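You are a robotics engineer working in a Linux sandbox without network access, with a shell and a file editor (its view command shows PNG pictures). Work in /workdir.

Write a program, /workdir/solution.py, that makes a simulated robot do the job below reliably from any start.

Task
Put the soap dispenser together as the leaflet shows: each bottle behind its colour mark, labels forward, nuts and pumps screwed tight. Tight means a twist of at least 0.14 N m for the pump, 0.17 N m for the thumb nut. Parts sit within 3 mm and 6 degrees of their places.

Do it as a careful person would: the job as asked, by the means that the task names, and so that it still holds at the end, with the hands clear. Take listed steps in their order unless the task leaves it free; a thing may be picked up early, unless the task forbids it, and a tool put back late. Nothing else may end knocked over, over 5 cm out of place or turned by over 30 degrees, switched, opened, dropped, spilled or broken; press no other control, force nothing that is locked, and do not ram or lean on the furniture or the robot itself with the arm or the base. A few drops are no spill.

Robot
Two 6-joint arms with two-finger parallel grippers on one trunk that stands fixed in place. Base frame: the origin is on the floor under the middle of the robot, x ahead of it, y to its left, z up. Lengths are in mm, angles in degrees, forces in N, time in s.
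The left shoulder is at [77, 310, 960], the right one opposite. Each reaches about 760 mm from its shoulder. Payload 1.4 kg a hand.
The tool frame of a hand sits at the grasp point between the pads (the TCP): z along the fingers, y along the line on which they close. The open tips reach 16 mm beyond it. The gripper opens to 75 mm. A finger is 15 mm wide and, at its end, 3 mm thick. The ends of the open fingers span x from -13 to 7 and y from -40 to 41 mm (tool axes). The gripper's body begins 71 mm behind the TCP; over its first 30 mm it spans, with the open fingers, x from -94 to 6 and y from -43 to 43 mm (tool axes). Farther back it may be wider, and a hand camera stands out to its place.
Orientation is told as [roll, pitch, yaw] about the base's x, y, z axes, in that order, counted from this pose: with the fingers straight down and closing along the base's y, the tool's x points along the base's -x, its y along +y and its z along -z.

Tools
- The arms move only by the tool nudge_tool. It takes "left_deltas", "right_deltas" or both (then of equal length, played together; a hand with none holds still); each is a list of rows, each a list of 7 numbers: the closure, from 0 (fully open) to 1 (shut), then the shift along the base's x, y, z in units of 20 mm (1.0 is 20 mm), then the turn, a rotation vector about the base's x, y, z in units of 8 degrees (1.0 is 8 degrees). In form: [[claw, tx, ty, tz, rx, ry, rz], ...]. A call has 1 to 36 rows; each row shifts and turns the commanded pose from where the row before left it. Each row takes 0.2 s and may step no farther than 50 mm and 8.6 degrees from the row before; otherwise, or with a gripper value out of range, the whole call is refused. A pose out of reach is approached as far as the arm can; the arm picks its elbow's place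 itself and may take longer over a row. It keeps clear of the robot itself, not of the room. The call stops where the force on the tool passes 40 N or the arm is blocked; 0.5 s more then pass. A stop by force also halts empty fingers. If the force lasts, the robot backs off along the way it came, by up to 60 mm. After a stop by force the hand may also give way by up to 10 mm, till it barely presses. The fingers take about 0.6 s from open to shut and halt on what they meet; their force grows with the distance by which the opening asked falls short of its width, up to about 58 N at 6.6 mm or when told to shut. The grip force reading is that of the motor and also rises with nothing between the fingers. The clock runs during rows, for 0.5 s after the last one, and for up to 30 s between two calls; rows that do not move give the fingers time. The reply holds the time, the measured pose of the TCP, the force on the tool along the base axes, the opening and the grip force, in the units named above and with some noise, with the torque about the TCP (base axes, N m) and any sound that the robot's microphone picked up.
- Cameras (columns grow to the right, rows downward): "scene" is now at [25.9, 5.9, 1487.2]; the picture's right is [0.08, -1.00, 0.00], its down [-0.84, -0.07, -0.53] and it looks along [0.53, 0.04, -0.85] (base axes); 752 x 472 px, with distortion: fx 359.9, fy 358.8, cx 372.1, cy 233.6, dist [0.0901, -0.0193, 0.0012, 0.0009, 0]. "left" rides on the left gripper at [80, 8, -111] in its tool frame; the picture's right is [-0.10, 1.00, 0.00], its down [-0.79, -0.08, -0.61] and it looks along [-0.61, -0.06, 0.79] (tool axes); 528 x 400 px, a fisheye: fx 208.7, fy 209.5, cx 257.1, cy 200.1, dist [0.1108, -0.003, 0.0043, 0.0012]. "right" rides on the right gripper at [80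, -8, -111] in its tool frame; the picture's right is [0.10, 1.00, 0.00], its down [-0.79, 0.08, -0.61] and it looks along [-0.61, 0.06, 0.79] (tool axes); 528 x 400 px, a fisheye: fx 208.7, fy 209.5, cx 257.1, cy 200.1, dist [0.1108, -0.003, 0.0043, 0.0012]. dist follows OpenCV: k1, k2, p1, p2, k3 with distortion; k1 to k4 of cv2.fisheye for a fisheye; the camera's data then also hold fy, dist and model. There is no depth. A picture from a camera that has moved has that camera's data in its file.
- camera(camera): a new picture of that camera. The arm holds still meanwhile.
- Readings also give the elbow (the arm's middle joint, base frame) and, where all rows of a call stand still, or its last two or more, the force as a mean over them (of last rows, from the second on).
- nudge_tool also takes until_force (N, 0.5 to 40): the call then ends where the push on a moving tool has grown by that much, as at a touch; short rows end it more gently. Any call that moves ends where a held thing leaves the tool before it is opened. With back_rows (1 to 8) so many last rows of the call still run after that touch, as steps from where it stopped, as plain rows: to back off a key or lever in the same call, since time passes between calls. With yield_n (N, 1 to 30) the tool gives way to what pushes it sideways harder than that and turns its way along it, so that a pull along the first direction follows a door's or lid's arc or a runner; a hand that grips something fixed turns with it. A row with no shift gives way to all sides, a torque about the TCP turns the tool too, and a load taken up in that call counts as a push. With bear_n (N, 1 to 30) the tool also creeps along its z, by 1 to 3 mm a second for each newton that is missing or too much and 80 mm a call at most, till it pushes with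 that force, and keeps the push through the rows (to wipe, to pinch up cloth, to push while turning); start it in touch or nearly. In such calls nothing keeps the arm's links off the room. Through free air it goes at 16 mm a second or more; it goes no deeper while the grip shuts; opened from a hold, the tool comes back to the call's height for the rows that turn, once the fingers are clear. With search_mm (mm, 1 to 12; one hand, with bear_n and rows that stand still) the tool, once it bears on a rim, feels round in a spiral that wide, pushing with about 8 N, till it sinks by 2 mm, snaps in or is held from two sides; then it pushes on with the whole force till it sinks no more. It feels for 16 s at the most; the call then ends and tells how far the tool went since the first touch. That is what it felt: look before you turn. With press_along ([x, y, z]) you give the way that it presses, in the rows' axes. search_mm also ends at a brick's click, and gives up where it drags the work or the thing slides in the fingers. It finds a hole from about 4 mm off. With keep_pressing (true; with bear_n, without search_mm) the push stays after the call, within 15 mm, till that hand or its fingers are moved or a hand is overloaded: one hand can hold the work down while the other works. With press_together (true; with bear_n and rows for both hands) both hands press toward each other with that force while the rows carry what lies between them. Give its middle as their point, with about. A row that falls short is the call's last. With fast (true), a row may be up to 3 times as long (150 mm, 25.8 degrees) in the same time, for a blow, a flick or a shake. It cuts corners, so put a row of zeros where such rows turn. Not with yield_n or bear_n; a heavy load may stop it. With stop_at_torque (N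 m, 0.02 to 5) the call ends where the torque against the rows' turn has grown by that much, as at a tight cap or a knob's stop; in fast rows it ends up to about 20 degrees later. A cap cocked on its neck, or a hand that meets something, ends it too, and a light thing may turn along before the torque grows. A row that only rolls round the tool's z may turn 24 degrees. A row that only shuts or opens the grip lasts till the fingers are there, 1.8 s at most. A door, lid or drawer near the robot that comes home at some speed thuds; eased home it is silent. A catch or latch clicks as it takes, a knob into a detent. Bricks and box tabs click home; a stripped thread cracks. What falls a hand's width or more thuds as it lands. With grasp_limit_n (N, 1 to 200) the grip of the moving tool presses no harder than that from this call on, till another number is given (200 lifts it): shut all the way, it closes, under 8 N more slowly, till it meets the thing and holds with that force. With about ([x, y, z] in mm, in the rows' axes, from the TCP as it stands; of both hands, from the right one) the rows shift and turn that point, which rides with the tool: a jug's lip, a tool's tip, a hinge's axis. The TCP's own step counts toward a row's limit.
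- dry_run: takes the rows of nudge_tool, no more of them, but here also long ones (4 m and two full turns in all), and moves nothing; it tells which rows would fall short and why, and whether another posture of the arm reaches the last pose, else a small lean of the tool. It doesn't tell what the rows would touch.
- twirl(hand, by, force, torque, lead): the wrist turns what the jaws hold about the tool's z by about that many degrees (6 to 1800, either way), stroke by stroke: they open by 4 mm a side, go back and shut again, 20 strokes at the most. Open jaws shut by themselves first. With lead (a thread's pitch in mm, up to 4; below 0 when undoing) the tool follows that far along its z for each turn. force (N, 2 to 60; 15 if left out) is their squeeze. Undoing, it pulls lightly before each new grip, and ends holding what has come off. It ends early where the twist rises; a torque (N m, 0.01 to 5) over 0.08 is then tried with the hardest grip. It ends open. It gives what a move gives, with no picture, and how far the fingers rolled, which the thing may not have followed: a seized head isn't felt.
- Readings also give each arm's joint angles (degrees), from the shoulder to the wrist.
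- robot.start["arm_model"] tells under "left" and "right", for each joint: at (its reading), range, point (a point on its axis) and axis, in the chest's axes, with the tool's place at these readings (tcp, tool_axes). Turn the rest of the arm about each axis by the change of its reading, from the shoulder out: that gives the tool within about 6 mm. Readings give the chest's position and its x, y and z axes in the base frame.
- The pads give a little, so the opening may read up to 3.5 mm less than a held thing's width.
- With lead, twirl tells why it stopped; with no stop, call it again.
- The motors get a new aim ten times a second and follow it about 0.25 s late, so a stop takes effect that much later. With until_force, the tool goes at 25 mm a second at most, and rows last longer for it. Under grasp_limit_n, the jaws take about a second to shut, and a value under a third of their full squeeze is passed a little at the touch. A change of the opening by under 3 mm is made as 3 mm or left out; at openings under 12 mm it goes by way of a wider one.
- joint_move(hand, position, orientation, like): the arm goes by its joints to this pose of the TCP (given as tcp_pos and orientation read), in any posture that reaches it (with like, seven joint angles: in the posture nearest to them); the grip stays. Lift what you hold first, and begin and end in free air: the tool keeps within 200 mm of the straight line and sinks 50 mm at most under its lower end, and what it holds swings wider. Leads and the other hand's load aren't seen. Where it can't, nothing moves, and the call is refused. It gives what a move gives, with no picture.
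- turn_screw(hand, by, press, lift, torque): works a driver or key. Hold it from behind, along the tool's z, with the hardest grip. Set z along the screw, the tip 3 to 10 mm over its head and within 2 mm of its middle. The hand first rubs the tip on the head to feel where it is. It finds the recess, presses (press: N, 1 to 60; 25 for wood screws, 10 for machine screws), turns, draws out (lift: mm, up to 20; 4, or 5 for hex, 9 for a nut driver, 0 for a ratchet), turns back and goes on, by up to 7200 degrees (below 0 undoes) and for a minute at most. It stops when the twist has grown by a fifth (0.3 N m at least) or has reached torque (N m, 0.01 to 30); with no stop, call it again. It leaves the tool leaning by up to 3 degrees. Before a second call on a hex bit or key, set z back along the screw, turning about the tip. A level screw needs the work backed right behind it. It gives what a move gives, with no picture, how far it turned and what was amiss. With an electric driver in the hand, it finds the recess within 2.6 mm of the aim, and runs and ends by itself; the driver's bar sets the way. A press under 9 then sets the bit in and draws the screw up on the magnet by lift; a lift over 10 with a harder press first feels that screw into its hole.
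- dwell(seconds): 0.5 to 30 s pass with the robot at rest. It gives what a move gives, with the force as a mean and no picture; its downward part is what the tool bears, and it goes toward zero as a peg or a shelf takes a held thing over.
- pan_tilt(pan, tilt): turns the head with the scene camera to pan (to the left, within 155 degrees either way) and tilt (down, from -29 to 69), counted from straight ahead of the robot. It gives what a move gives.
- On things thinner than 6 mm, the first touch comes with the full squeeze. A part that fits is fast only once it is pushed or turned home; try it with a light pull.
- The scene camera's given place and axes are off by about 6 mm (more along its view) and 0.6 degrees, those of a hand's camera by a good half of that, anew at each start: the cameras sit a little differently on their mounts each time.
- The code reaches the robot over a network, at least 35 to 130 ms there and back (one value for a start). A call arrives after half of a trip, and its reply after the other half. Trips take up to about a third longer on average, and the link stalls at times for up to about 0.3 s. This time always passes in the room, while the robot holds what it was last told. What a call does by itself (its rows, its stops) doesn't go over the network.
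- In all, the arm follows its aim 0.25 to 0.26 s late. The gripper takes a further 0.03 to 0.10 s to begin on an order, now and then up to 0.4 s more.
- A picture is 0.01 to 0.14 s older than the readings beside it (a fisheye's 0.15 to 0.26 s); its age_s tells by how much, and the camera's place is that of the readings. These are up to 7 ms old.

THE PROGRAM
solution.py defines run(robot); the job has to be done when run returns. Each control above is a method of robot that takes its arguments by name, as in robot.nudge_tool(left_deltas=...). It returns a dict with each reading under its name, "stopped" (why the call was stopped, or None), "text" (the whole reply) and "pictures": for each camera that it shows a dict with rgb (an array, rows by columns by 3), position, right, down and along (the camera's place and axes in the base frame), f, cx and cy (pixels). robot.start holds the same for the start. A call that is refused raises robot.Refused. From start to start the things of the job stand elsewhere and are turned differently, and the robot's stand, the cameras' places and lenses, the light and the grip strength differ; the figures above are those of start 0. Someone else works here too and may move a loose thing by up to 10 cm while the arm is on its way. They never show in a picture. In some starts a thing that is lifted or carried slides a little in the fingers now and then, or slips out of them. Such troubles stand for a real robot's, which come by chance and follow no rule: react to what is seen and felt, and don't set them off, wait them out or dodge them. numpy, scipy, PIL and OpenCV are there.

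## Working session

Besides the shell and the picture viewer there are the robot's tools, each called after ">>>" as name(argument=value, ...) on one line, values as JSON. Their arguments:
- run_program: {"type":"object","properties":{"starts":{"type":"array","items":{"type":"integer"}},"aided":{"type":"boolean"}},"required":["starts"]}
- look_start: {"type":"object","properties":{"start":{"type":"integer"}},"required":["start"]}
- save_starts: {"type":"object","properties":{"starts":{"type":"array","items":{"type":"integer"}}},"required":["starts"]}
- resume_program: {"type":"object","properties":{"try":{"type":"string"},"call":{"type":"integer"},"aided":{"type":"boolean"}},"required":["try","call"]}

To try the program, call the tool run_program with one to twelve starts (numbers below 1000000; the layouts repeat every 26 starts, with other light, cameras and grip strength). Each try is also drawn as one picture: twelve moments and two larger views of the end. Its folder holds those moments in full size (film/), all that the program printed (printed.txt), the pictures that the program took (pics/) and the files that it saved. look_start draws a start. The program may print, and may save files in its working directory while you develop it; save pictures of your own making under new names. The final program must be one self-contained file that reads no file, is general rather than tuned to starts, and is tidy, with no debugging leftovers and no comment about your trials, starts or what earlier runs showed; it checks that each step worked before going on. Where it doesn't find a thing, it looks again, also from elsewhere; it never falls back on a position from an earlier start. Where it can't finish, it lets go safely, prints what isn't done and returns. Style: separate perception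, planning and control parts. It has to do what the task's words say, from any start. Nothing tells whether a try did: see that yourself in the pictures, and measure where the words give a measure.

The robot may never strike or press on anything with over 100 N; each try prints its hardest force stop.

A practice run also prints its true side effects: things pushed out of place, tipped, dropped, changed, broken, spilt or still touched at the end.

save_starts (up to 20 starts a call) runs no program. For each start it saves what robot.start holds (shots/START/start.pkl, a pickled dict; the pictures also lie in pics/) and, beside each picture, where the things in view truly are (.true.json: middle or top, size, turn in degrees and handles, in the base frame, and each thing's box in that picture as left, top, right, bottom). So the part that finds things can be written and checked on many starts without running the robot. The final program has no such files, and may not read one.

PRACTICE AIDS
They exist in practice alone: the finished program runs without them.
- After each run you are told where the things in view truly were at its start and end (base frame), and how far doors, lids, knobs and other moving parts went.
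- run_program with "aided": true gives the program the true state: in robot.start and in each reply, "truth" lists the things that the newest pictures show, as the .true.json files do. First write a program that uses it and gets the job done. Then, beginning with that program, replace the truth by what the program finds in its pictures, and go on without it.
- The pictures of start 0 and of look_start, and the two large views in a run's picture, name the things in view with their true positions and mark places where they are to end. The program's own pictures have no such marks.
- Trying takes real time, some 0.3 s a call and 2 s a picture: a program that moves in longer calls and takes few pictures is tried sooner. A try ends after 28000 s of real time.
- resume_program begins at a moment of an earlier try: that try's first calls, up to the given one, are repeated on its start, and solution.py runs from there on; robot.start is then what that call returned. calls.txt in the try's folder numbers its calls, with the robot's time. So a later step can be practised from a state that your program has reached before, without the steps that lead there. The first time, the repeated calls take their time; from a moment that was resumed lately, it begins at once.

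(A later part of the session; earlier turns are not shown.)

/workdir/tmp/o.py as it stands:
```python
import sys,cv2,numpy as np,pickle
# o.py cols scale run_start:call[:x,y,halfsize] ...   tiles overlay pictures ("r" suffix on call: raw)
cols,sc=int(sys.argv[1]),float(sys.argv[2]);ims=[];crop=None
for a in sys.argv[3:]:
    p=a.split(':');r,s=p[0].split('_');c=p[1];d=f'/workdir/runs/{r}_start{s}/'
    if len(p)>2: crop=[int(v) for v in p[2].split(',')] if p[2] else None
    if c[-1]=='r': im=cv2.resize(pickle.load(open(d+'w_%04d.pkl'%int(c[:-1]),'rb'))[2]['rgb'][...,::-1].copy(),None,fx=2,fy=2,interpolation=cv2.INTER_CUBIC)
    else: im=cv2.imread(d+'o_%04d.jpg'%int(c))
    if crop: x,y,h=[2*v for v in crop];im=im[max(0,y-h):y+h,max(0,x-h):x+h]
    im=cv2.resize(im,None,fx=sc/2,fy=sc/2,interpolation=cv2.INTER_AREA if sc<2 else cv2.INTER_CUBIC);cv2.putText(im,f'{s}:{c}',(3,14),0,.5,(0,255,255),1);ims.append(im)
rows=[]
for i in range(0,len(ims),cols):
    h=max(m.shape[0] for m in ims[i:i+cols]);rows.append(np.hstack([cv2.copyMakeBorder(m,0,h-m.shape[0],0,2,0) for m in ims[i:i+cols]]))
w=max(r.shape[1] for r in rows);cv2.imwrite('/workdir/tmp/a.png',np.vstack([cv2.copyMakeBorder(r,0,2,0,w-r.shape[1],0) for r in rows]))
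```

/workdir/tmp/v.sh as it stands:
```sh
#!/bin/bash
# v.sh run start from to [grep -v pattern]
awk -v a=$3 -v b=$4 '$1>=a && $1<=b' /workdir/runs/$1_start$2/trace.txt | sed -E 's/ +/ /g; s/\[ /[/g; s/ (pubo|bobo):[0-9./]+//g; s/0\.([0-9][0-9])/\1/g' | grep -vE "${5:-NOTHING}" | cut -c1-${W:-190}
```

>>> run_program(starts=[52,53,54,55,56,57,58,59,60,61,62,63], aided=true)

```text
start 52: the program ran to its end; ended at 1071 s after 412 calls; force stops 0; side effects: none; picture: runs/034_start52/film.png
truly, at the start (base frame, mm): dispenser holder middle [467.0, 77.0, 798.0], turned -64.0 degrees; shampoo refill bottle middle [546.0, 324.0, 806.0], turned -30.0 degrees; conditioner refill bottle middle [487.0, 420.0, 806.0], turned -119.0 degrees; body wash refill bottle middle [456.0, 303.0, 806.0], turned -143.0 degrees; lock plate middle [414.0, -154.0, 763.0], turned 6.0 degrees; drip pan middle [357.0, 403.0, 757.0], turned -83.0 degrees; pump middle [558.0, -134.0, 813.0], turned -84.0 degrees; pump middle [565.0, -204.0, 813.0], turned -84.0 degrees; pump middle [572.0, -274.0, 813.0], turned -84.0 degrees; thumb nut middle [373.0, -269.0, 756.0], turned -166.0 degrees; thumb nut middle [473.0, -277.0, 756.0], turned -61.0 degrees; note block middle [308.0, 585.0, 780.0], turned -86.0 degrees; bottle board middle [449.0, 390.0, 744.0], turned -83.0 degrees; steel cup middle [308.0, 680.0, 777.0], turned -90.0 degrees; green caddy middle [485.0, 630.0, 772.0], turned -90.0 degrees; pump board middle [456.0, -215.0, 780.0], turned -84.0 degrees
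truly, at the end (base frame, mm): dispenser holder middle [363.0, 76.0, 798.0], turned -76.0 degrees; shampoo refill bottle middle [370.0, 135.0, 809.0], turned -76.0 degrees; conditioner refill bottle middle [385.0, 81.0, 809.0], turned -76.0 degrees; body wash refill bottle middle [399.0, 27.0, 809.0], turned -76.0 degrees; lock plate middle [385.0, 80.0, 845.0], turned 104.0 degrees; drip pan middle [357.0, 403.0, 757.0], turned -83.0 degrees; pump middle [558.0, -134.0, 813.0], turned -84.0 degrees; pump middle [565.0, -204.0, 813.0], turned -84.0 degrees; pump middle [576.0, -269.0, 813.0], turned -106.0 degrees; thumb nut middle [358.0, 186.0, 854.0], turned -53.0 degrees; thumb nut middle [398.0, -207.0, 761.0], turned 50.0 degrees; note block middle [308.0, 585.0, 780.0], turned -86.0 degrees; steel cup middle [308.0, 680.0, 777.0], turned -90.0 degrees; green caddy middle [485.0, 630.0, 772.0], turned -90.0 degrees; bottle board middle [449.0, 390.0, 744.0], turned -83.0 degrees
Could not screw the first nut on: the right arm was stopped: stopped in row 5 (right hand): the held thing left the tool; the commanded pose is now the measured one.
Could not screw the second nut on: the second nut is not where it was.
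Could not screw the second nut on: the second nut is not where it was.
Could not screw the second nut on: the second nut is not where it was.
Could not screw the second nut on: the fingers did not close on the second nut.
Could not screw the second nut on: the second nut is not where it was.
Not done: screw the second nut on; screw the first pump on; screw the second pump on; screw the third pump on; put the drip pan in; check the dispenser

start 53: the program ran to its end; ended at 2620 s after 1021 calls; force stops 0; side effects: none; picture: runs/034_start53/film.png
truly, at the start (base frame, mm): dispenser holder middle [429.0, 134.0, 798.0], turned -12.0 degrees; shampoo refill bottle middle [555.0, 401.0, 806.0], turned -81.0 degrees; conditioner refill bottle middle [479.0, 502.0, 806.0], turned -75.0 degrees; body wash refill bottle middle [444.0, 401.0, 806.0], turned -31.0 degrees; lock plate middle [413.0, -109.0, 763.0], turned 1.0 degrees; drip pan middle [351.0, 350.0, 757.0], turned 112.0 degrees; pump middle [559.0, -101.0, 813.0], turned -89.0 degrees; pump middle [560.0, -171.0, 813.0], turned -89.0 degrees; pump middle [561.0, -241.0, 813.0], turned -89.0 degrees; thumb nut middle [351.0, -220.0, 756.0], turned -89.0 degrees; thumb nut middle [480.0, -223.0, 756.0], turned 111.0 degrees; note block middle [308.0, 635.0, 780.0], turned -86.0 degrees; bottle board middle [443.0, 439.0, 744.0], turned -81.0 degrees; steel cup middle [308.0, 730.0, 777.0], turned -90.0 degrees; green caddy middle [485.0, 680.0, 772.0], turned -90.0 degrees; pump board middle [450.0, -173.0, 780.0], turned -89.0 degrees
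truly, at the end (base frame, mm): dispenser holder middle [368.0, 80.0, 798.0], turned -78.0 degrees; shampoo refill bottle middle [378.0, 139.0, 809.0], turned -80.0 degrees; conditioner refill bottle middle [390.0, 84.0, 809.0], turned -80.0 degrees; body wash refill bottle middle [401.0, 30.0, 809.0], turned -78.0 degrees; lock plate middle [389.0, 84.0, 845.0], turned 102.0 degrees; drip pan middle [351.0, 350.0, 757.0], turned 112.0 degrees; pump middle [401.0, 25.0, 848.0], turned -2.0 degrees; pump middle [384.0, 85.0, 842.0], turned -95.0 degrees; pump middle [373.0, 138.0, 842.0], turned -74.0 degrees; thumb nut middle [412.0, -21.0, 854.0], turned 7.0 degrees; thumb nut middle [368.0, 190.0, 854.0], turned -136.0 degrees; note block middle [308.0, 635.0, 780.0], turned -86.0 degrees; steel cup middle [308.0, 730.0, 777.0], turned -90.0 degrees; bottle board middle [443.0, 439.0, 744.0], turned -81.0 degrees; green caddy middle [485.0, 680.0, 772.0], turned -90.0 degrees
Could not put the lock plate on: it does not lie on the posts.
Could not screw the second nut on: the right arm was stopped: stopped in row 6 (right hand): the held thing left the tool; the commanded pose is now the measured one.
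Could not screw the second nut on: the right arm was stopped: stopped in row 6 (right hand): the held thing left the tool; the commanded pose is now the measured one.
Could not screw the third pump on: a pose is out of the right arm's reach.
Could not screw the third pump on: the third pump is not where it was.
Could not screw the third pump on: there is no clear way for the left arm.
Could not screw the third pump on: the green bottle is nowhere to be seen.
Could not screw the third pump on: the green bottle is nowhere to be seen.
Not done: screw the third pump on; put the drip pan in; check the dispenser

start 54: the program ran to its end; ended at 1962 s after 865 calls; force stops 0; side effects: none; picture: runs/034_start54/film.png
truly, at the start (base frame, mm): dispenser holder middle [488.0, 132.0, 798.0], turned -49.0 degrees; shampoo refill bottle middle [555.0, 378.0, 806.0], turned -90.0 degrees; conditioner refill bottle middle [510.0, 488.0, 806.0], turned -90.0 degrees; body wash refill bottle middle [450.0, 378.0, 806.0], turned -90.0 degrees; lock plate middle [403.0, -86.0, 763.0], turned 2.0 degrees; drip pan middle [341.0, 449.0, 757.0], turned -52.0 degrees; pump middle [549.0, -77.0, 813.0], turned -88.0 degrees; pump middle [551.0, -147.0, 813.0], turned -88.0 degrees; pump middle [553.0, -217.0, 813.0], turned -88.0 degrees; thumb nut middle [342.0, -198.0, 756.0], turned -88.0 degrees; thumb nut middle [448.0, -180.0, 756.0], turned -81.0 degrees; note block middle [308.0, 635.0, 780.0], turned -86.0 degrees; pump board middle [441.0, -150.0, 780.0], turned -88.0 degrees; bottle board middle [450.0, 433.0, 744.0], turned -90.0 degrees; steel cup middle [308.0, 730.0, 777.0], turned -90.0 degrees; green caddy middle [485.0, 680.0, 772.0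], turned -90.0 degrees
truly, at the end (base frame, mm): dispenser holder middle [389.0, 62.0, 798.0], turned 1.0 degrees; shampoo refill bottle middle [333.0, 83.0, 809.0], turned -1.0 degrees; conditioner refill bottle middle [389.0, 84.0, 809.0], turned -1.0 degrees; body wash refill bottle middle [445.0, 85.0, 809.0], turned -1.0 degrees; lock plate middle [388.0, 83.0, 845.0], turned 1.0 degrees; drip pan middle [390.0, 29.0, 760.0], turned 1.0 degrees; pump middle [333.0, 78.0, 842.0], turned 1.0 degrees; pump middle [389.0, 78.0, 842.0], turned 3.0 degrees; pump middle [445.0, 79.0, 842.0], turned 5.0 degrees; thumb nut middle [281.0, 83.0, 854.0], turned -132.0 degrees; thumb nut middle [497.0, 85.0, 854.0], turned 34.0 degrees; note block middle [308.0, 635.0, 780.0], turned -86.0 degrees; steel cup middle [308.0, 730.0, 777.0], turned -90.0 degrees; bottle board middle [450.0, 433.0, 744.0], turned -90.0 degrees; green caddy middle [485.0, 680.0, 772.0], turned -90.0 degrees
Could not screw the second nut on: the left arm was stopped: stopped in row 5 (left hand): the held thing left the tool; the commanded pose is now the measured one.
The dispenser is put together.

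start 55: the program ran to its end; ended at 1746 s after 775 calls; force stops 0; side effects: none; picture: runs/034_start55/film.png
truly, at the start (base frame, mm): dispenser holder middle [370.0, 115.0, 798.0], turned 10.0 degrees; shampoo refill bottle middle [492.0, 391.0, 806.0], turned -98.0 degrees; conditioner refill bottle middle [463.0, 507.0, 806.0], turned -98.0 degrees; body wash refill bottle middle [388.0, 406.0, 806.0], turned -98.0 degrees; lock plate middle [375.0, -52.0, 763.0], turned -6.0 degrees; drip pan middle [302.0, 558.0, 757.0], turned -25.0 degrees; pump middle [520.0, -62.0, 813.0], turned -96.0 degrees; pump middle [513.0, -131.0, 813.0], turned -96.0 degrees; pump middle [506.0, -201.0, 813.0], turned -96.0 degrees; thumb nut middle [319.0, -176.0, 756.0], turned 133.0 degrees; thumb nut middle [431.0, -182.0, 756.0], turned -138.0 degrees; bottle board middle [396.0, 461.0, 744.0], turned -98.0 degrees; leaflet middle [696.0, 216.0, 873.0], turned -92.0 degrees; pump board middle [404.0, -120.0, 780.0], turned -96.0 degrees
truly, at the end (base frame, mm): dispenser holder middle [347.0, 97.0, 798.0], turned 10.0 degrees; shampoo refill bottle middle [288.0, 109.0, 809.0], turned 9.0 degrees; conditioner refill bottle middle [343.0, 119.0, 809.0], turned 9.0 degrees; body wash refill bottle middle [398.0, 129.0, 809.0], turned 9.0 degrees; lock plate middle [342.0, 119.0, 845.0], turned 10.0 degrees; drip pan middle [352.0, 64.0, 760.0], turned 10.0 degrees; pump middle [289.0, 103.0, 842.0], turned 10.0 degrees; pump middle [399.0, 124.0, 842.0], turned 12.0 degrees; pump middle [344.0, 113.0, 842.0], turned 9.0 degrees; thumb nut middle [237.0, 99.0, 854.0], turned 110.0 degrees; thumb nut middle [449.0, 138.0, 854.0], turned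 -148.0 degrees; note block middle [258.0, 685.0, 780.0], turned -86.0 degrees; steel cup middle [258.0, 780.0, 777.0], turned -90.0 degrees; bottle board middle [396.0, 461.0, 744.0], turned -98.0 degrees; green caddy middle [435.0, 730.0, 772.0], turned -90.0 degrees
The dispenser is put together.

start 56: the program ran to its end; ended at 1990 s after 862 calls; force stops 0; side effects: none; picture: runs/034_start56/film.png
truly, at the start (base frame, mm): dispenser holder middle [488.0, 77.0, 798.0], turned 103.0 degrees; shampoo refill bottle middle [554.0, 325.0, 806.0], turned -91.0 degrees; conditioner refill bottle middle [512.0, 436.0, 806.0], turned -91.0 degrees; body wash refill bottle middle [449.0, 327.0, 806.0], turned -91.0 degrees; lock plate middle [429.0, -131.0, 763.0], turned -2.0 degrees; drip pan middle [341.0, 308.0, 757.0], turned -125.0 degrees; pump middle [575.0, -131.0, 813.0], turned -92.0 degrees; pump middle [572.0, -201.0, 813.0], turned -92.0 degrees; pump middle [570.0, -271.0, 813.0], turned -92.0 degrees; thumb nut middle [361.0, -239.0, 756.0], turned -92.0 degrees; thumb nut middle [459.0, -224.0, 756.0], turned -137.0 degrees; bottle board middle [451.0, 382.0, 744.0], turned -91.0 degrees; pump board middle [463.0, -197.0, 780.0], turned -92.0 degrees
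truly, at the end (base frame, mm): dispenser holder middle [403.0, 79.0, 798.0], turned 104.0 degrees; shampoo refill bottle middle [395.0, 19.0, 809.0], turned 102.0 degrees; conditioner refill bottle middle [382.0, 74.0, 809.0], turned 102.0 degrees; body wash refill bottle middle [368.0, 128.0, 809.0], turned 102.0 degrees; lock plate middle [382.0, 73.0, 845.0], turned 104.0 degrees; drip pan middle [436.0, 88.0, 760.0], turned 104.0 degrees; pump middle [373.0, 129.0, 842.0], turned 104.0 degrees; pump middle [387.0, 75.0, 842.0], turned 106.0 degrees; pump middle [401.0, 21.0, 842.0], turned 109.0 degrees; thumb nut middle [355.0, 178.0, 854.0], turned -71.0 degrees; thumb nut middle [408.0, -31.0, 854.0], turned -112.0 degrees; note block middle [308.0, 585.0, 780.0], turned -86.0 degrees; steel cup middle [308.0, 680.0, 777.0], turned -90.0 degrees; green caddy middle [485.0, 630.0, 772.0], turned -90.0 degrees; bottle board middle [451.0, 382.0, 744.0], turned -91.0 degrees
Could not put the drip pan in: the left arm was stopped: stopped in row 11 (left hand): the held thing left the tool; the commanded pose is now the measured one.
The dispenser is put together.

start 57: the program ran to its end; ended at 1946 s after 840 calls; force stops 0; side effects: none; picture: runs/034_start57/film.png
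truly, at the start (base frame, mm): dispenser holder middle [374.0, 150.0, 798.0], turned 18.0 degrees; shampoo refill bottle middle [505.0, 444.0, 806.0], turned -87.0 degrees; conditioner refill bottle middle [452.0, 530.0, 806.0], turned -151.0 degrees; body wash refill bottle middle [405.0, 422.0, 806.0], turned -152.0 degrees; lock plate middle [355.0, -71.0, 763.0], turned 1.0 degrees; drip pan middle [290.0, 454.0, 757.0], turned 67.0 degrees; pump middle [500.0, -64.0, 813.0], turned -89.0 degrees; pump middle [501.0, -134.0, 813.0], turned -89.0 degrees; pump middle [503.0, -204.0, 813.0], turned -89.0 degrees; thumb nut middle [293.0, -182.0, 756.0], turned -89.0 degrees; thumb nut middle [393.0, -189.0, 756.0], turned 67.0 degrees; pump board middle [392.0, -135.0, 780.0], turned -89.0 degrees; bottle board middle [397.0, 493.0, 744.0], turned -87.0 degrees
truly, at the end (base frame, mm): dispenser holder middle [339.0, 105.0, 798.0], turned 6.0 degrees; shampoo refill bottle middle [281.0, 121.0, 809.0], turned 4.0 degrees; conditioner refill bottle middle [337.0, 126.0, 809.0], turned 4.0 degrees; body wash refill bottle middle [393.0, 132.0, 809.0], turned 4.0 degrees; lock plate middle [337.0, 126.0, 845.0], turned 6.0 degrees; drip pan middle [342.0, 71.0, 760.0], turned 6.0 degrees; pump middle [282.0, 115.0, 842.0], turned 8.0 degrees; pump middle [337.0, 121.0, 842.0], turned 6.0 degrees; pump middle [393.0, 127.0, 842.0], turned 7.0 degrees; thumb nut middle [230.0, 115.0, 854.0], turned -157.0 degrees; thumb nut middle [444.0, 138.0, 854.0], turned 80.0 degrees; note block middle [258.0, 685.0, 780.0], turned -86.0 degrees; steel cup middle [258.0, 780.0, 777.0], turned -90.0 degrees; bottle board middle [397.0, 493.0, 744.0], turned -87.0 degrees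; green caddy middle [435.0, 730.0, 772.0], turned -90.0 degrees
Could not screw the second nut on: the second nut is not where it was.
Could not screw the second nut on: the second nut is not where it was.
The dispenser is put together.

start 58: the program ran to its end; ended at 2367 s after 1021 calls; force stops 0; side effects: none; picture: runs/034_start58/film.png
truly, at the start (base frame, mm): dispenser holder middle [444.0, 137.0, 798.0], turned 175.0 degrees; shampoo refill bottle middle [487.0, 295.0, 806.0], turned -91.0 degrees; conditioner refill bottle middle [445.0, 406.0, 806.0], turned -91.0 degrees; body wash refill bottle middle [382.0, 297.0, 806.0], turned -91.0 degrees; lock plate middle [362.0, -69.0, 763.0], turned 5.0 degrees; drip pan middle [293.0, 418.0, 757.0], turned -89.0 degrees; pump middle [507.0, -53.0, 813.0], turned -85.0 degrees; pump middle [513.0, -122.0, 813.0], turned -85.0 degrees; pump middle [518.0, -192.0, 813.0], turned -85.0 degrees; thumb nut middle [344.0, -194.0, 756.0], turned -162.0 degrees; thumb nut middle [387.0, -178.0, 756.0], turned -85.0 degrees; pump board middle [404.0, -131.0, 780.0], turned -85.0 degrees; bottle board middle [383.0, 352.0, 744.0], turned -91.0 degrees
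truly, at the end (base frame, mm): dispenser holder middle [374.0, 118.0, 798.0], turned 174.0 degrees; shampoo refill bottle middle [427.0, 90.0, 809.0], turned 172.0 degrees; conditioner refill bottle middle [372.0, 96.0, 809.0], turned 172.0 degrees; body wash refill bottle middle [316.0, 102.0, 809.0], turned 172.0 degrees; lock plate middle [373.0, 96.0, 845.0], turned -6.0 degrees; drip pan middle [377.0, 151.0, 760.0], turned -6.0 degrees; pump middle [372.0, 101.0, 842.0], turned 173.0 degrees; pump middle [318.0, 107.0, 842.0], turned 161.0 degrees; pump middle [428.0, 95.0, 842.0], turned 173.0 degrees; thumb nut middle [479.0, 84.0, 854.0], turned -140.0 degrees; thumb nut middle [264.0, 107.0, 854.0], turned -50.0 degrees; note block middle [258.0, 585.0, 780.0], turned -86.0 degrees; steel cup middle [258.0, 680.0, 777.0], turned -90.0 degrees; green caddy middle [435.0, 630.0, 772.0], turned -90.0 degrees; bottle board middle [383.0, 352.0, 744.0], turned -91.0 degrees
Could not screw the second nut on: the right arm was stopped: stopped in row 5 (right hand): the held thing left the tool; the commanded pose is now the measured one.
Could not screw the second nut on: the second nut is not where it was.
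Could not screw the second nut on: a finger met something on its way down to the second nut.
Could not screw the second nut on: the left arm was stopped: stopped in row 8 (left hand): the held thing left the tool; the commanded pose is now the measured one.
Could not screw the third pump on: a pose is out of the right arm's reach.
The dispenser is put together.

start 59: the program ran to its end; ended at 1839 s after 802 calls; force stops 0; side effects: none; picture: runs/034_start59/film.png
truly, at the start (base frame, mm): dispenser holder middle [399.0, 183.0, 798.0], turned -159.0 degrees; shampoo refill bottle middle [497.0, 408.0, 806.0], turned -85.0 degrees; conditioner refill bottle middle [437.0, 484.0, 806.0], turned 108.0 degrees; body wash refill bottle middle [392.0, 399.0, 806.0], turned -85.0 degrees; lock plate middle [369.0, -52.0, 763.0], turned -3.0 degrees; drip pan middle [358.0, 559.0, 757.0], turned 10.0 degrees; pump middle [514.0, -56.0, 813.0], turned -93.0 degrees; pump middle [510.0, -126.0, 813.0], turned -93.0 degrees; pump middle [506.0, -195.0, 813.0], turned -93.0 degrees; thumb nut middle [298.0, -158.0, 756.0], turned -93.0 degrees; thumb nut middle [383.0, -145.0, 756.0], turned -27.0 degrees; bottle board middle [388.0, 454.0, 744.0], turned -85.0 degrees; note block middle [258.0, 685.0, 780.0], turned -86.0 degrees; steel cup middle [258.0, 780.0, 777.0], turned -90.0 degrees; green caddy middle [435.0, 730.0, 772.0], turned -90.0 degrees; pump board middle [401.0, -119.0, 780.0], turned -93.0 degrees
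truly, at the end (base frame, mm): dispenser holder middle [349.0, 111.0, 798.0], turned -171.0 degrees; shampoo refill bottle middle [408.0, 98.0, 809.0], turned -173.0 degrees; conditioner refill bottle middle [352.0, 90.0, 809.0], turned -173.0 degrees; body wash refill bottle middle [297.0, 81.0, 809.0], turned -173.0 degrees; lock plate middle [353.0, 89.0, 845.0], turned 9.0 degrees; drip pan middle [345.0, 145.0, 760.0], turned 9.0 degrees; pump middle [352.0, 95.0, 842.0], turned -170.0 degrees; pump middle [297.0, 87.0, 842.0], turned -175.0 degrees; pump middle [407.0, 104.0, 842.0], turned -170.0 degrees; thumb nut middle [459.0, 106.0, 854.0], turned -54.0 degrees; thumb nut middle [246.0, 74.0, 854.0], turned 15.0 degrees; note block middle [258.0, 685.0, 780.0], turned -86.0 degrees; steel cup middle [258.0, 780.0, 777.0], turned -90.0 degrees; bottle board middle [388.0, 454.0, 744.0], turned -85.0 degrees; green caddy middle [435.0, 730.0, 772.0], turned -90.0 degrees
The dispenser is put together.

start 60: the program ran to its end; ended at 375 s after 142 calls; force stops 0; side effects: none; picture: runs/034_start60/film.png
truly, at the start (base frame, mm): dispenser holder middle [490.0, 79.0, 798.0], turned -13.0 degrees; shampoo refill bottle middle [545.0, 291.0, 806.0], turned -3.0 degrees; conditioner refill bottle middle [488.0, 394.0, 806.0], turned -78.0 degrees; body wash refill bottle middle [452.0, 274.0, 806.0], turned -78.0 degrees; lock plate middle [419.0, -104.0, 763.0], turned -2.0 degrees; drip pan middle [344.0, 379.0, 757.0], turned 132.0 degrees; pump middle [565.0, -105.0, 813.0], turned -92.0 degrees; pump middle [562.0, -175.0, 813.0], turned -92.0 degrees; pump middle [559.0, -245.0, 813.0], turned -92.0 degrees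; thumb nut middle [363.0, -223.0, 756.0], turned -72.0 degrees; thumb nut middle [478.0, -217.0, 756.0], turned 134.0 degrees; note block middle [308.0, 535.0, 780.0], turned -86.0 degrees; steel cup middle [308.0, 630.0, 777.0], turned -90.0 degrees; green caddy middle [485.0, 580.0, 772.0], turned -90.0 degrees; bottle board middle [441.0, 328.0, 744.0], turned -78.0 degrees; pump board middle [453.0, -171.0, 780.0], turned -92.0 degrees
truly, at the end (base frame, mm): dispenser holder middle [387.0, 60.0, 798.0], turned 13.0 degrees; shampoo refill bottle middle [327.0, 69.0, 809.0], turned 13.0 degrees; conditioner refill bottle middle [382.0, 81.0, 809.0], turned 13.0 degrees; body wash refill bottle middle [436.0, 94.0, 809.0], turned 12.0 degrees; lock plate middle [396.0, 32.0, 758.0], turned 13.0 degrees; drip pan middle [344.0, 379.0, 757.0], turned 132.0 degrees; pump middle [565.0, -105.0, 813.0], turned -92.0 degrees; pump middle [562.0, -175.0, 813.0], turned -92.0 degrees; pump middle [559.0, -245.0, 813.0], turned -92.0 degrees; thumb nut middle [363.0, -223.0, 756.0], turned -72.0 degrees; thumb nut middle [478.0, -217.0, 756.0], turned 134.0 degrees; note block middle [308.0, 535.0, 780.0], turned -86.0 degrees; steel cup middle [308.0, 630.0, 777.0], turned -90.0 degrees; green caddy middle [485.0, 580.0, 772.0], turned -90.0 degrees; bottle board middle [441.0, 328.0, 744.0], turned -78.0 degrees
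Could not put the lock plate on: the right arm was stopped: stopped in row 18 (right hand): the held thing left the tool; the commanded pose is now the measured one.
Could not put the lock plate on: no hand can get at the plate.
Could not put the lock plate on: no hand can get at the plate.
Could not put the lock plate on: no hand can get at the plate.
Could not put the lock plate on: no hand can get at the plate.
Not done: put the lock plate on; screw the first nut on; screw the second nut on; screw the first pump on; screw the second pump on; screw the third pump on; put the drip pan in; check the dispenser

start 61: the program ran to its end; ended at 1848 s after 790 calls; force stops 0; side effects: none; picture: runs/034_start61/film.png
truly, at the start (base frame, mm): dispenser holder middle [343.0, 160.0, 798.0], turned 177.0 degrees; shampoo refill bottle middle [479.0, 389.0, 806.0], turned -98.0 degrees; conditioner refill bottle middle [435.0, 489.0, 806.0], turned 127.0 degrees; body wash refill bottle middle [375.0, 403.0, 806.0], turned -98.0 degrees; lock plate middle [374.0, 26.0, 763.0], turned -1.0 degrees; drip pan middle [315.0, 485.0, 757.0], turned 82.0 degrees; pump middle [520.0, 28.0, 813.0], turned -91.0 degrees; pump middle [518.0, -42.0, 813.0], turned -91.0 degrees; pump middle [517.0, -112.0, 813.0], turned -91.0 degrees; thumb nut middle [327.0, -101.0, 756.0], turned -139.0 degrees; thumb nut middle [403.0, -83.0, 756.0], turned -100.0 degrees; bottle board middle [382.0, 458.0, 744.0], turned -98.0 degrees; pump board middle [409.0, -40.0, 780.0], turned -91.0 degrees; leaflet middle [689.0, 158.0, 873.0], turned -91.0 degrees
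truly, at the end (base frame, mm): dispenser holder middle [343.0, 160.0, 798.0], turned 177.0 degrees; shampoo refill bottle middle [398.0, 135.0, 809.0], turned 175.0 degrees; conditioner refill bottle middle [342.0, 139.0, 809.0], turned 175.0 degrees; body wash refill bottle middle [286.0, 142.0, 809.0], turned 175.0 degrees; lock plate middle [341.0, 139.0, 845.0], turned -3.0 degrees; drip pan middle [346.0, 194.0, 760.0], turned -3.0 degrees; pump middle [287.0, 147.0, 842.0], turned 176.0 degrees; pump middle [342.0, 144.0, 842.0], turned 179.0 degrees; pump middle [398.0, 141.0, 842.0], turned -179.0 degrees; thumb nut middle [234.0, 145.0, 854.0], turned -101.0 degrees; thumb nut middle [450.0, 132.0, 854.0], turned 118.0 degrees; note block middle [258.0, 685.0, 780.0], turned -86.0 degrees; bottle board middle [382.0, 458.0, 744.0], turned -98.0 degrees; green caddy middle [435.0, 730.0, 772.0], turned -90.0 degrees
Could not put the green bottle in: the left arm was stopped: stopped in row 5 (left hand): the held thing left the tool; the commanded pose is now the measured one.
The dispenser is put together.

start 62: the program ran to its end; ended at 2235 s after 971 calls; force stops 0; side effects: none; picture: runs/034_start62/film.png
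truly, at the start (base frame, mm): dispenser holder middle [424.0, 174.0, 798.0], turned 28.0 degrees; shampoo refill bottle middle [553.0, 381.0, 806.0], turned -92.0 degrees; conditioner refill bottle middle [511.0, 492.0, 806.0], turned -92.0 degrees; body wash refill bottle middle [448.0, 384.0, 806.0], turned -92.0 degrees; lock plate middle [395.0, -109.0, 763.0], turned 6.0 degrees; drip pan middle [358.0, 536.0, 757.0], turned 166.0 degrees; pump middle [539.0, -90.0, 813.0], turned -84.0 degrees; pump middle [546.0, -159.0, 813.0], turned -84.0 degrees; pump middle [553.0, -229.0, 813.0], turned -84.0 degrees; thumb nut middle [379.0, -219.0, 756.0], turned 140.0 degrees; thumb nut middle [471.0, -224.0, 756.0], turned -15.0 degrees; note block middle [308.0, 635.0, 780.0], turned -86.0 degrees; bottle board middle [450.0, 439.0, 744.0], turned -92.0 degrees; steel cup middle [308.0, 730.0, 777.0], turned -90.0 degrees; green caddy middle [485.0, 680.0, 772.0], turned -90.0 degrees; pump board middle [437.0, -170.0, 780.0], turned -84.0 degrees
truly, at the end (base frame, mm): dispenser holder middle [380.0, 80.0, 798.0], turned -1.0 degrees; shampoo refill bottle middle [324.0, 103.0, 809.0], turned -3.0 degrees; conditioner refill bottle middle [380.0, 102.0, 809.0], turned -3.0 degrees; body wash refill bottle middle [436.0, 101.0, 809.0], turned -3.0 degrees; lock plate middle [381.0, 102.0, 845.0], turned -1.0 degrees; drip pan middle [380.0, 46.0, 760.0], turned 179.0 degrees; pump middle [436.0, 95.0, 842.0], turned -2.0 degrees; pump middle [381.0, 97.0, 842.0], turned 2.0 degrees; pump middle [323.0, 98.0, 842.0], turned -16.0 degrees; thumb nut middle [488.0, 100.0, 854.0], turned 162.0 degrees; thumb nut middle [272.0, 105.0, 854.0], turned 100.0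 degrees; note block middle [308.0, 635.0, 780.0], turned -86.0 degrees; steel cup middle [308.0, 730.0, 777.0], turned -90.0 degrees; bottle board middle [450.0, 439.0, 744.0], turned -92.0 degrees; green caddy middle [485.0, 680.0, 772.0], turned -90.0 degrees
Could not put the green bottle in: the left arm was stopped: stopped in row 1 (left hand): the held thing left the tool; the commanded pose is now the measured one.
Could not put the lock plate on: the right arm was stopped: stopped in row 5 (right hand): the held thing left the tool; the commanded pose is now the measured one.
Could not screw the first pump on: the first pump would not go in.
The dispenser is put together.

start 63: the program ran to its end; ended at 2000 s after 856 calls; force stops 0; side effects: none; picture: runs/034_start63/film.png
truly, at the start (base frame, mm): dispenser holder middle [484.0, 7.0, 798.0], turned -76.0 degrees; shampoo refill bottle middle [509.0, 284.0, 806.0], turned -88.0 degrees; conditioner refill bottle middle [460.0, 392.0, 806.0], turned -88.0 degrees; body wash refill bottle middle [422.0, 272.0, 806.0], turned 117.0 degrees; lock plate middle [363.0, -198.0, 763.0], turned -4.0 degrees; drip pan middle [310.0, 246.0, 757.0], turned 125.0 degrees; pump middle [508.0, -203.0, 813.0], turned -94.0 degrees; pump middle [504.0, -273.0, 813.0], turned -94.0 degrees; pump middle [499.0, -343.0, 813.0], turned -94.0 degrees; thumb nut middle [291.0, -303.0, 756.0], turned -94.0 degrees; thumb nut middle [371.0, -309.0, 756.0], turned -94.0 degrees; note block middle [258.0, 535.0, 780.0], turned -86.0 degrees; pump board middle [394.0, -265.0, 780.0], turned -94.0 degrees; bottle board middle [402.0, 335.0, 744.0], turned -88.0 degrees; green caddy middle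 [435.0, 580.0, 772.0], turned -90.0 degrees; steel cup middle [258.0, 630.0, 777.0], turned -90.0 degrees
truly, at the end (base frame, mm): dispenser holder middle [316.0, 35.0, 798.0], turned -82.0 degrees; shampoo refill bottle middle [330.0, 94.0, 809.0], turned -84.0 degrees; conditioner refill bottle middle [338.0, 38.0, 809.0], turned -84.0 degrees; body wash refill bottle middle [345.0, -17.0, 809.0], turned -84.0 degrees; lock plate middle [338.0, 39.0, 845.0], turned 97.0 degrees; drip pan middle [282.0, 32.0, 760.0], turned 98.0 degrees; pump middle [332.0, 38.0, 842.0], turned -84.0 degrees; pump middle [325.0, 93.0, 842.0], turned -82.0 degrees; pump middle [340.0, -18.0, 842.0], turned -79.0 degrees; thumb nut middle [324.0, 145.0, 854.0], turned 89.0 degrees; thumb nut middle [352.0, -69.0, 854.0], turned 142.0 degrees; note block middle [258.0, 535.0, 780.0], turned -86.0 degrees; steel cup middle [258.0, 630.0, 777.0], turned -90.0 degrees; green caddy middle [435.0, 580.0, 772.0], turned -90.0 degrees; bottle board middle [402.0, 335.0, 744.0], turned -88.0 degrees; pump board middle [395.0, -266.0, 780.0], turned -94.0 degrees
Could not screw the second nut on: the second nut is not where it was.
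The dispenser is put together.
```

```bash
cd /workdir; for s in 52 53 54 56 57 58 60 61 62 63; do echo "--- $s"; grep -E "TROUBLE|stray |SOUND|FAILED" runs/034_start$s/trace.txt | sed -E 's/ +/ /g; s/the commanded pose is now the measured one//' | cut -c1-170; done
```

```text
--- 52
 160 383 TROUBLE in lift the right arm was stopped: stopped in row 5 (right hand): the held thing left the tool; 
 173 419 find_stray first nut 4 rating 0.8 10s
 173 419 stray first nut True None T(337.2 -73.8 16 y-119 t0) err(-1.7 0.7 -0.2 y-0 l5)
 322 802 TROUBLE in see the second nut is not where it was
 334 834 find_stray second nut 4 rating 0.7 8s
 334 834 stray second nut True None T(361.3 81.0 16 y8 t0) err(-0.7 -2.3 5.9 y-0 l1)
 357 893 TROUBLE in see the second nut is not where it was
 368 927 find_stray second nut 4 rating 0.54 6s
 368 927 stray second nut True None T(288.6 -36.9 21 y74 t90) err(-3.7 1.7 -9.3 y0 l18)
 373 947 TROUBLE in see the second nut is not where it was
 384 978 find_stray second nut 4 rating 0.57 6s
 384 978 stray second nut True None T(288.6 -36.9 21 y74 t90) err(-5.9 2.2 -5.9 y-0 l32)
 391 999 TROUBLE in shut_on the fingers did not close on the second nut
 405 1041 find_stray second nut 4 rating 0.57 5s
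 405 1041 stray second nut True None T(283.1 -34.5 21 y126 t90) err(-4.4 -3.4 -2.3 y-0 l12)
 410 1060 TROUBLE in see the second nut is not where it was
 412 1071 == FAILED screw the second nut on T(283.1 -34.5 21 y126 t90) err(-2.9 -6.1 -0.4 y0 l14) | holder T(363.0 76.0 798 y-76 t0) err(1.5 -3.5 0.0 y0 l0)
--- 53
 142 335 TROUBLE in fit_plate it does not lie on the posts
 319 758 SOUND ['heard: thud']
 319 758 TROUBLE in travel the right arm was stopped: stopped in row 6 (right hand): the held thing left the tool; 
 332 794 find_stray second nut 4 rating 0.79 12s
 332 794 stray second nut True None T(287.4 -62.1 16 y20 t0) err(-0.8 1.7 1.0 y-0 l1)
 344 824 SOUND ['heard: thud']
 344 824 TROUBLE in travel the right arm was stopped: stopped in row 6 (right hand): the held thing left the tool; 
 357 856 find_stray second nut 4 rating 0.81 7s
 357 856 stray second nut True None T(288.2 -43.9 16 y20 t0) err(-1.2 1.2 0.7 y0 l2)
 786 1811 TROUBLE in settle a pose is out of the right arm's reach
 874 2018 TROUBLE in see the third pump is not where it was
 887 2058 find_stray third pump 4 rating 0.21 24s
 887 2058 stray third pump False 
 887 2058 TROUBLE in travel there is no clear way for the left arm
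 900 2123 find_stray third pump 4 rating 0.37 24s
 900 2123 stray third pump False 
 905 2166 find_stray third pump 6 rating 0.25 33s
 905 2166 stray third pump False 
 915 2230 find_stray green bottle 4 rating 0.0 3s
 915 2230 stray green bottle False 
 920 2252 find_stray green bottle 6 rating 0.0 5s
 920 2252 stray green bottle False 
 937 2305 find_stray green bottle 4 rating 0.0 3s
 937 2305 stray green bottle False 
 942 2328 find_stray green bottle 6 rating 0.0 5s
 942 2328 stray green bottle False 
 952 2362 find_stray green bottle 4 rating 0.0 3s
 952 2362 stray green bottle False 
 956 2382 find_stray green bottle 6 rating 0.0 4s
 956 2382 stray green bottle False 
 966 2417 find_stray green bottle 4 rating 0.0 2s
 966 2417 stray green bottle False 
 970 2432 find_stray green bottle 6 rating 0.0 4s
 970 2432 stray green bottle False 
 970 2432 TROUBLE in locate the green bottle is nowhere to be seen
 988 2481 find_stray green bottle 4 rating 0.0 3s
 988 2481 stray green bottle False 
 993 2505 find_stray green bottle 6 rating 0.0 6s
 993 2505 stray green bottle False 
1002 2540 find_stray green bottle 4 rating 0.21 5s
1002 2540 stray green bottle False 
1006 2559 find_stray green bottle 6 rating 0.0 5s
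1006 2559 stray green bottle False 
1015 2592 find_stray green bottle 4 rating 0.0 2s
1015 2592 stray green bottle False 
1019 2608 find_stray green bottle 6 rating 0.0 4s
1019 2608 stray green bottle False 
1019 2608 TROUBLE in locate the green bottle is nowhere to be seen
1021 2620 == FAILED screw the third pump on T(60.7 20.8 108 y76 t0) err(-1.5 18.4 -34.7 y-85 l0) | holder T(368.0 80.0 798 y-78 t0) err(-5.6 -4.0 0.0 y-0 l0)
--- 54
 290 680 TROUBLE in lift the left arm was stopped: stopped in row 5 (left hand): the held thing left the tool; 
 304 718 find_stray second nut 4 rating 0.8 10s
 304 718 stray second nut True None T(52.8 -241.0 16 y-78 t0) err(1.6 0.7 0.4 y0 l2)
--- 56
 813 1862 SOUND ['heard: thud']
 813 1862 TROUBLE in travel the left arm was stopped: stopped in row 11 (left hand): the held thing left the tool; 
 826 1896 find_stray pan 4 rating 0.83 16s
 826 1896 stray pan True None T(235.5 -2.0 17 y122 t0) err(-0.4 -0.6 1.0 y-1 l3)
--- 57
 282 683 TROUBLE in see the second nut is not where it was
 294 722 find_stray second nut 4 rating 0.81 13s
 294 722 stray second nut True None T(23.1 -297.0 16 y61 t0) err(-0.3 -0.1 0.1 y0 l6)
 414 1024 TROUBLE in see the second nut is not where it was
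 428 1065 find_stray second nut 4 rating 0.69 8s
 428 1065 stray second nut True holder T(108.0 22.8 114 y98 t0) err(-0.1 -1.0 0.7 y-0 l2)
--- 58
 291 672 TROUBLE in lift the right arm was stopped: stopped in row 5 (right hand): the held thing left the tool; 
 306 714 find_stray second nut 4 rating 0.8 14s
 306 714 stray second nut True None T(-42.8 292.1 16 y119 t0) err(-0.3 -0.5 0.2 y-0 l1)
 310 735 TROUBLE in see the second nut is not where it was
 323 773 find_stray second nut 4 rating 0.74 9s
 323 773 stray second nut True None T(-39.2 201.0 16 y114 t0) err(-4.0 -3.3 -5.8 y-0 l26)
 334 813 TROUBLE in grip a finger met something on its way down to the second nut
 353 862 SOUND ['heard: thud']
 353 862 TROUBLE in travel the left arm was stopped: stopped in row 8 (left hand): the held thing left the tool; 
 368 899 find_stray second nut 4 rating 0.81 11s
 368 899 stray second nut True None T(-68.1 246.2 16 y-168 t0) err(0.5 0.3 0.5 y-0 l1)
 822 1917 TROUBLE in feed a pose is out of the right arm's reach
 830 1934 TROUBLE in slide a pose is out of the right arm's reach
 833 1939 TROUBLE in set_down a pose is out of the right arm's reach
 846 1973 find_stray third pump 4 rating 0.62 18s
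 846 1973 stray third pump True None T(-161.2 223.4 73 y89 t0) err(0.5 0.2 0.1 y0 l1)
--- 60
 118 286 SOUND ['heard: thud']
 118 286 TROUBLE in travel the right arm was stopped: stopped in row 18 (right hand): the held thing left the tool; 
 135 331 find_stray plate 4 rating 0.68 32s
 135 331 stray plate True holder T(2.5 -29.3 18 y0 t0) err(0.4 0.5 0.3 y-0 l5)
 135 331 TROUBLE in rearrange no hand can get at the plate
 140 371 TROUBLE in rearrange no hand can get at the plate
 141 371 TROUBLE in rearrange no hand can get at the plate
 142 371 TROUBLE in rearrange no hand can get at the plate
 142 371 == FAILED put the lock plate on T(2.5 -29.3 18 y0 t0) err(0.6 0.9 0.3 y0 l3) | holder T(387.0 60.0 798 y13 t0) err(4.7 -7.9 0.0 y-1 l0)
--- 61
 24 96 TROUBLE in lift the left arm was stopped: stopped in row 5 (left hand): the held thing left the tool; 
 37 130 find_stray green bottle 4 rating 0.7 14s
 37 130 stray green bottle True None T(-21.1 -246.4 66 y85 t0) err(1.4 1.2 -0.2 y0 l0)
 283 685 find_stray second nut 4 rating 0.0 13s
 283 685 stray second nut False 
 287 710 find_stray second nut 6 rating 0.0 20s
 287 710 stray second nut False 
 297 754 find_stray second nut 4 rating 0.8 12s
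 297 754 stray second nut True None T(2.3 261.5 16 y44 t0) err(-0.9 0.9 1.4 y0 l1)
--- 62
 42 126 TROUBLE in travel the left arm was stopped: stopped in row 1 (left hand): the held thing left the tool; 
 55 156 find_stray green bottle 4 rating 0.73 13s
 55 156 stray green bottle True None T(52.3 307.0 66 y-91 t0) err(2.6 -0.2 0.3 y0 l0)
 149 365 TROUBLE in lift the right arm was stopped: stopped in row 5 (right hand): the held thing left the tool; 
 164 406 find_stray plate 4 rating 0.81 34s
 164 406 stray plate True None T(11.8 -193.7 23 y8 t0) err(-0.6 1.6 -0.4 y-1 l0)
 535 1286 TROUBLE in feed the first pump would not go in
 543 1301 TROUBLE in slide a pose is out of the right arm's reach
 550 1310 TROUBLE in set_down a pose is out of the right arm's reach
 564 1348 find_stray first pump 4 rating 0.64 23s
 564 1348 stray first pump True None T(162.9 -167.2 73 y-92 t0) err(1.6 1.2 0.0 y-1 l0)
--- 63
 303 760 TROUBLE in see the second nut is not where it was
 314 790 find_stray second nut 4 rating 0.75 16s
 314 790 stray second nut True None T(348.3 6.6 16 y-12 t0) err(1.2 3.7 -0.9 y0 l6)
```

```bash
cd /workdir; W=175 tmp/v.sh 034 52 316 412 'see s|settle|travel' | head -90
```

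```text
 317 782 see l holder:82/32/79 plate:80/57/75 pan:86/30/86 orbo:79/64/77 grbo:70/36/66 whbo:77/58/75 finu:64/1.00/57
 317 782 first nut on holder T(-107.9 21.8 114 y23 t0) err(-0.2 0.2 0.5 y-0 l0) 
 318 785 == done screw the first nut on T(-107.9 21.8 114 y23 t0) err(-0.2 0.2 0.5 y-0 l0) | holder T(363.0 76.0 798 y-76 t0) err(1.2 -3.5 0.0 y0 l0)
 318 785 == screw the second nut on
 318 785 plan second nut right w 24.0 tilt 0.0 at take 0.0 at place 0.0 rating 0.0 cost 0.0 1s
 318 785 take second nut
 318 785 grip second nut
 322 802 see r fipu:84/24/82 thpu:78/95/76 !senu:08/1.00/04
 322 802 second nut on None T(361.3 81.0 16 y8 t0) err(6.8 -60.5 0.5 y-0 l0) 
 322 802 TROUBLE in see the second nut is not where it was
 322 802 clear
 326 814 second nut on None T(361.3 81.0 16 y8 t0) err(6.9 -60.5 0.5 y-0 l0) 
 326 814 lose second nut
 330 823 see r holder:68/30/67 plate:53/15/29 fipu:69/67/62 sepu:73/96/69 thpu:81/22/77
 332 828 see r holder:63/22/59 plate:58/10/43 fipu:72/97/71 sepu:72/97/69 thpu:80/24/75
 334 834 see r holder:70/52/69 grbo:73/23/49 whbo:65/10/64
 334 834 find_stray second nut 4 rating 0.7 8s
 334 834 stray second nut True None T(361.3 81.0 16 y8 t0) err(-0.7 -2.3 5.9 y-0 l1)
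 334 834 plan second nut NONE 1s
 334 834 plan second nut right w 24.0 tilt 50.0 at take 561 at place 40.0 rating -37.03 cost 75.0 2s
 334 834 take second nut
 334 834 grip second nut
 337 851 see r holder:76/61/75 plate:48/1.00/48 fipu:80/77/78 thpu:80/18/78 orbo:77/27/50 grbo:63/58/51 whbo:71/27/29 finu:82/14/81 senu:69/1.00/68
 337 851 second nut on None T(361.3 81.0 16 y8 t0) err(-0.4 -1.7 5.4 y-0 l0) 
 337 851 line_up right right 1.8 second nut
 339 854 see r holder:77/62/76 plate:46/1.00/46 fipu:77/62/75 thpu:79/12/78 orbo:76/24/57 grbo:61/55/46 whbo:71/24/02 senu:69/1.00/64
 339 854 second nut on None T(361.3 81.0 16 y8 t0) err(-0.8 -1.0 5.2 y-0 l1) 
 340 857 slide miss [-0.6 -2.2 -0. ] [0.1 0.4 -0.1] F [0.2 0.4 1.6]
 340 857 shut_on right second nut 40
 341 859 opening 22.6
 341 859 lift right second nut
 345 863 see r holder:77/61/76 plate:57/1.00/57 fipu:76/53/70 sepu:72/19/72 thpu:76/27/63 orbo:74/27/68 grbo:61/58/49 whbo:68/27/35 finu:67/15/58 senu:67/76/04
 345 863 second nut on right T(365.9 78.8 51 y9 t2) err(-1.2 0.1 -0.8 y-0 l10) grip [-3.1 -0.3 9.8 2.8 59.8 -1.9] 
 345 863 put_down right second nut
 346 871 line_up right second nut 3
 347 871 see r fipu:79/46/74 sepu:82/33/81 !thpu:24/31/11 !senu:39/84/02
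 347 871 second nut on right T(291.8 -36.7 60 y70 t77) err(-0.5 0.2 -6.3 y0 l89) grip [-6.1 -0.3 15. 2.8 59.8 -1.9] 
 349 875 see r fipu:77/58/74 sepu:83/37/82 !thpu:24/38/14 !senu:39/84/02
 349 875 second nut on right T(290.8 -36.4 67 y71 t78) err(-0.4 0.1 -6.6 y-0 l90) grip [-6.1 -0.3 15. 2.8 59.8 -1.9] 
 350 879 slide miss [-0.4 0. -0.4] [0.2 0.3 -0.6] F [-0.3 0.2 1.3]
 350 879 let_go right second nut
 354 884 see r fipu:79/45/74 sepu:83/33/82 !thpu:27/30/13 senu:45/1.00/43
 354 884 second nut on None T(288.6 -36.9 21 y74 t90) err(-1.3 -0.1 0.5 y0 l89) 
 357 893 see r holder:73/57/71 plate:62/51/58 fipu:75/97/71 sepu:75/97/71 thpu:36/45/23 grbo:71/63/67 whbo:72/56/72 !senu:31/97/23
 357 893 second nut on None T(288.6 -36.9 21 y74 t90) err(-1.3 -0.1 0.5 y0 l89) 
 357 893 TROUBLE in see the second nut is not where it was
 357 893 clear
 361 906 second nut on None T(288.6 -36.9 21 y74 t90) err(-1.5 -0.1 0.1 y0 l89) 
 361 906 lose second nut
 364 914 see r holder:71/41/67 plate:61/35/58 sepu:72/96/67 thpu:73/17/60 grbo:70/63/65
 366 919 see r holder:73/53/69 plate:62/59/59 fipu:70/94/67 thpu:63/97/62 orbo:74/27/72 grbo:72/62/66 whbo:77/56/73
 368 927 see r holder:72/13/71 fipu:75/96/71 sepu:73/95/72 thpu:57/41/40
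 368 927 find_stray second nut 4 rating 54 6s
 368 927 stray second nut True None T(288.6 -36.9 21 y74 t90) err(-3.7 1.7 -9.3 y0 l18)
 368 927 plan second nut right w 24.0 tilt 0.0 at take 18.35 at place 0.0 rating -17.31 cost 0.0 1s
 368 927 take second nut
 368 927 grip second nut
 371 944 see r holder:58/23/55 thpu:37/14/37 senu:38/85/35
 371 944 second nut on None T(288.6 -36.9 21 y74 t90) err(-3.3 2.6 -9.3 y0 l18) 
 371 944 line_up right right 1.8 second nut
 373 947 see r holder:52/19/44 !senu:31/85/30
 373 947 second nut on None T(288.6 -36.9 21 y74 t90) err(-3.2 2.6 -9.3 y0 l18) 
 373 947 TROUBLE in see the second nut is not where it was
 373 947 clear
 376 958 second nut on None T(288.6 -36.9 21 y74 t90) err(-3.3 2.5 -9.1 y0 l18) 
 376 958 lose second nut
 380 967 see r holder:69/38/64 plate:59/30/55 fipu:72/26/68 sepu:70/96/68 grbo:72/60/68
 382 972 see r holder:72/48/69 plate:64/53/62 fipu:70/53/69 sepu:76/32/74 thpu:61/97/61 grbo:71/62/64 whbo:76/56/72
 384 978 see r holder:73/46/72 fipu:69/96/65 sepu:69/95/61 thpu:68/67/57
 384 978 find_stray second nut 4 rating 57 6s
 384 978 stray second nut True None T(288.6 -36.9 21 y74 t90) err(-5.9 2.2 -5.9 y-0 l32)
 384 978 plan second nut right w 24.0 tilt 0.0 at take 32.01 at place 0.0 rating -16.45 cost 0.0 1s
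 384 978 take second nut
 384 978 grip second nut
 387 991 see r holder:64/42/49 pan:67/37/67 fipu:71/64/71 thpu:71/97/64 orbo:80/17/80 grbo:70/16/70 whbo:83/18/82 senu:60/97/52
 387 991 second nut on None T(288.6 -36.9 21 y74 t90) err(-3.5 -0.1 -2.6 y0 l34) 
 387 991 line_up right right 1.8 second nut
 389 994 see r holder:69/40/44 pan:77/42/77 fipu:76/54/73 thpu:77/86/73 orbo:75/22/60 grbo:72/13/72 whbo:85/18/85 senu:55/1.00/49
 389 994 second nut on None T(288.6 -36.9 21 y74 t90) err(-3.0 -0.9 -1.8 y0 l36) 
 390 997 slide miss [-0.9 0.5 0.4] [-0.1 -0.1 -0.1] F [-0.1 0.7 2.7]
 390 997 shut_on right second nut 40
 391 999 TROUBLE in shut_on the fingers did not close on the second nut
 391 999 clear
 396 1012 second nut on None T(283.1 -34.5 21 y126 t90) err(2.6 -3.3 -1.8 y0 l36) 
 396 1012 lose second nut
 400 1023 see r holder:71/37/64 plate:67/29/67 fipu:70/97/68 sepu:72/97/69 grbo:71/62/65
 402 1031 see r holder:71/18/59 fipu:74/96/69 sepu:73/96/68 thpu:70/97/68
 405 1041 see r holder:69/15/65 fipu:72/96/69 sepu:77/97/75 thpu:61/96/60
 405 1041 find_stray second nut 4 rating 57 5s
 405 1041 stray second nut True None T(283.1 -34.5 21 y126 t90) err(-4.4 -3.4 -2.3 y-0 l12)
```

```bash
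cd /workdir; python3 tmp/o.py 3 0.5 034_52:326 034_52:334 034_52:337 034_52:347 034_52:354 034_52:357 034_52:371 034_52:387 034_52:384
```

```text
(no output)
```

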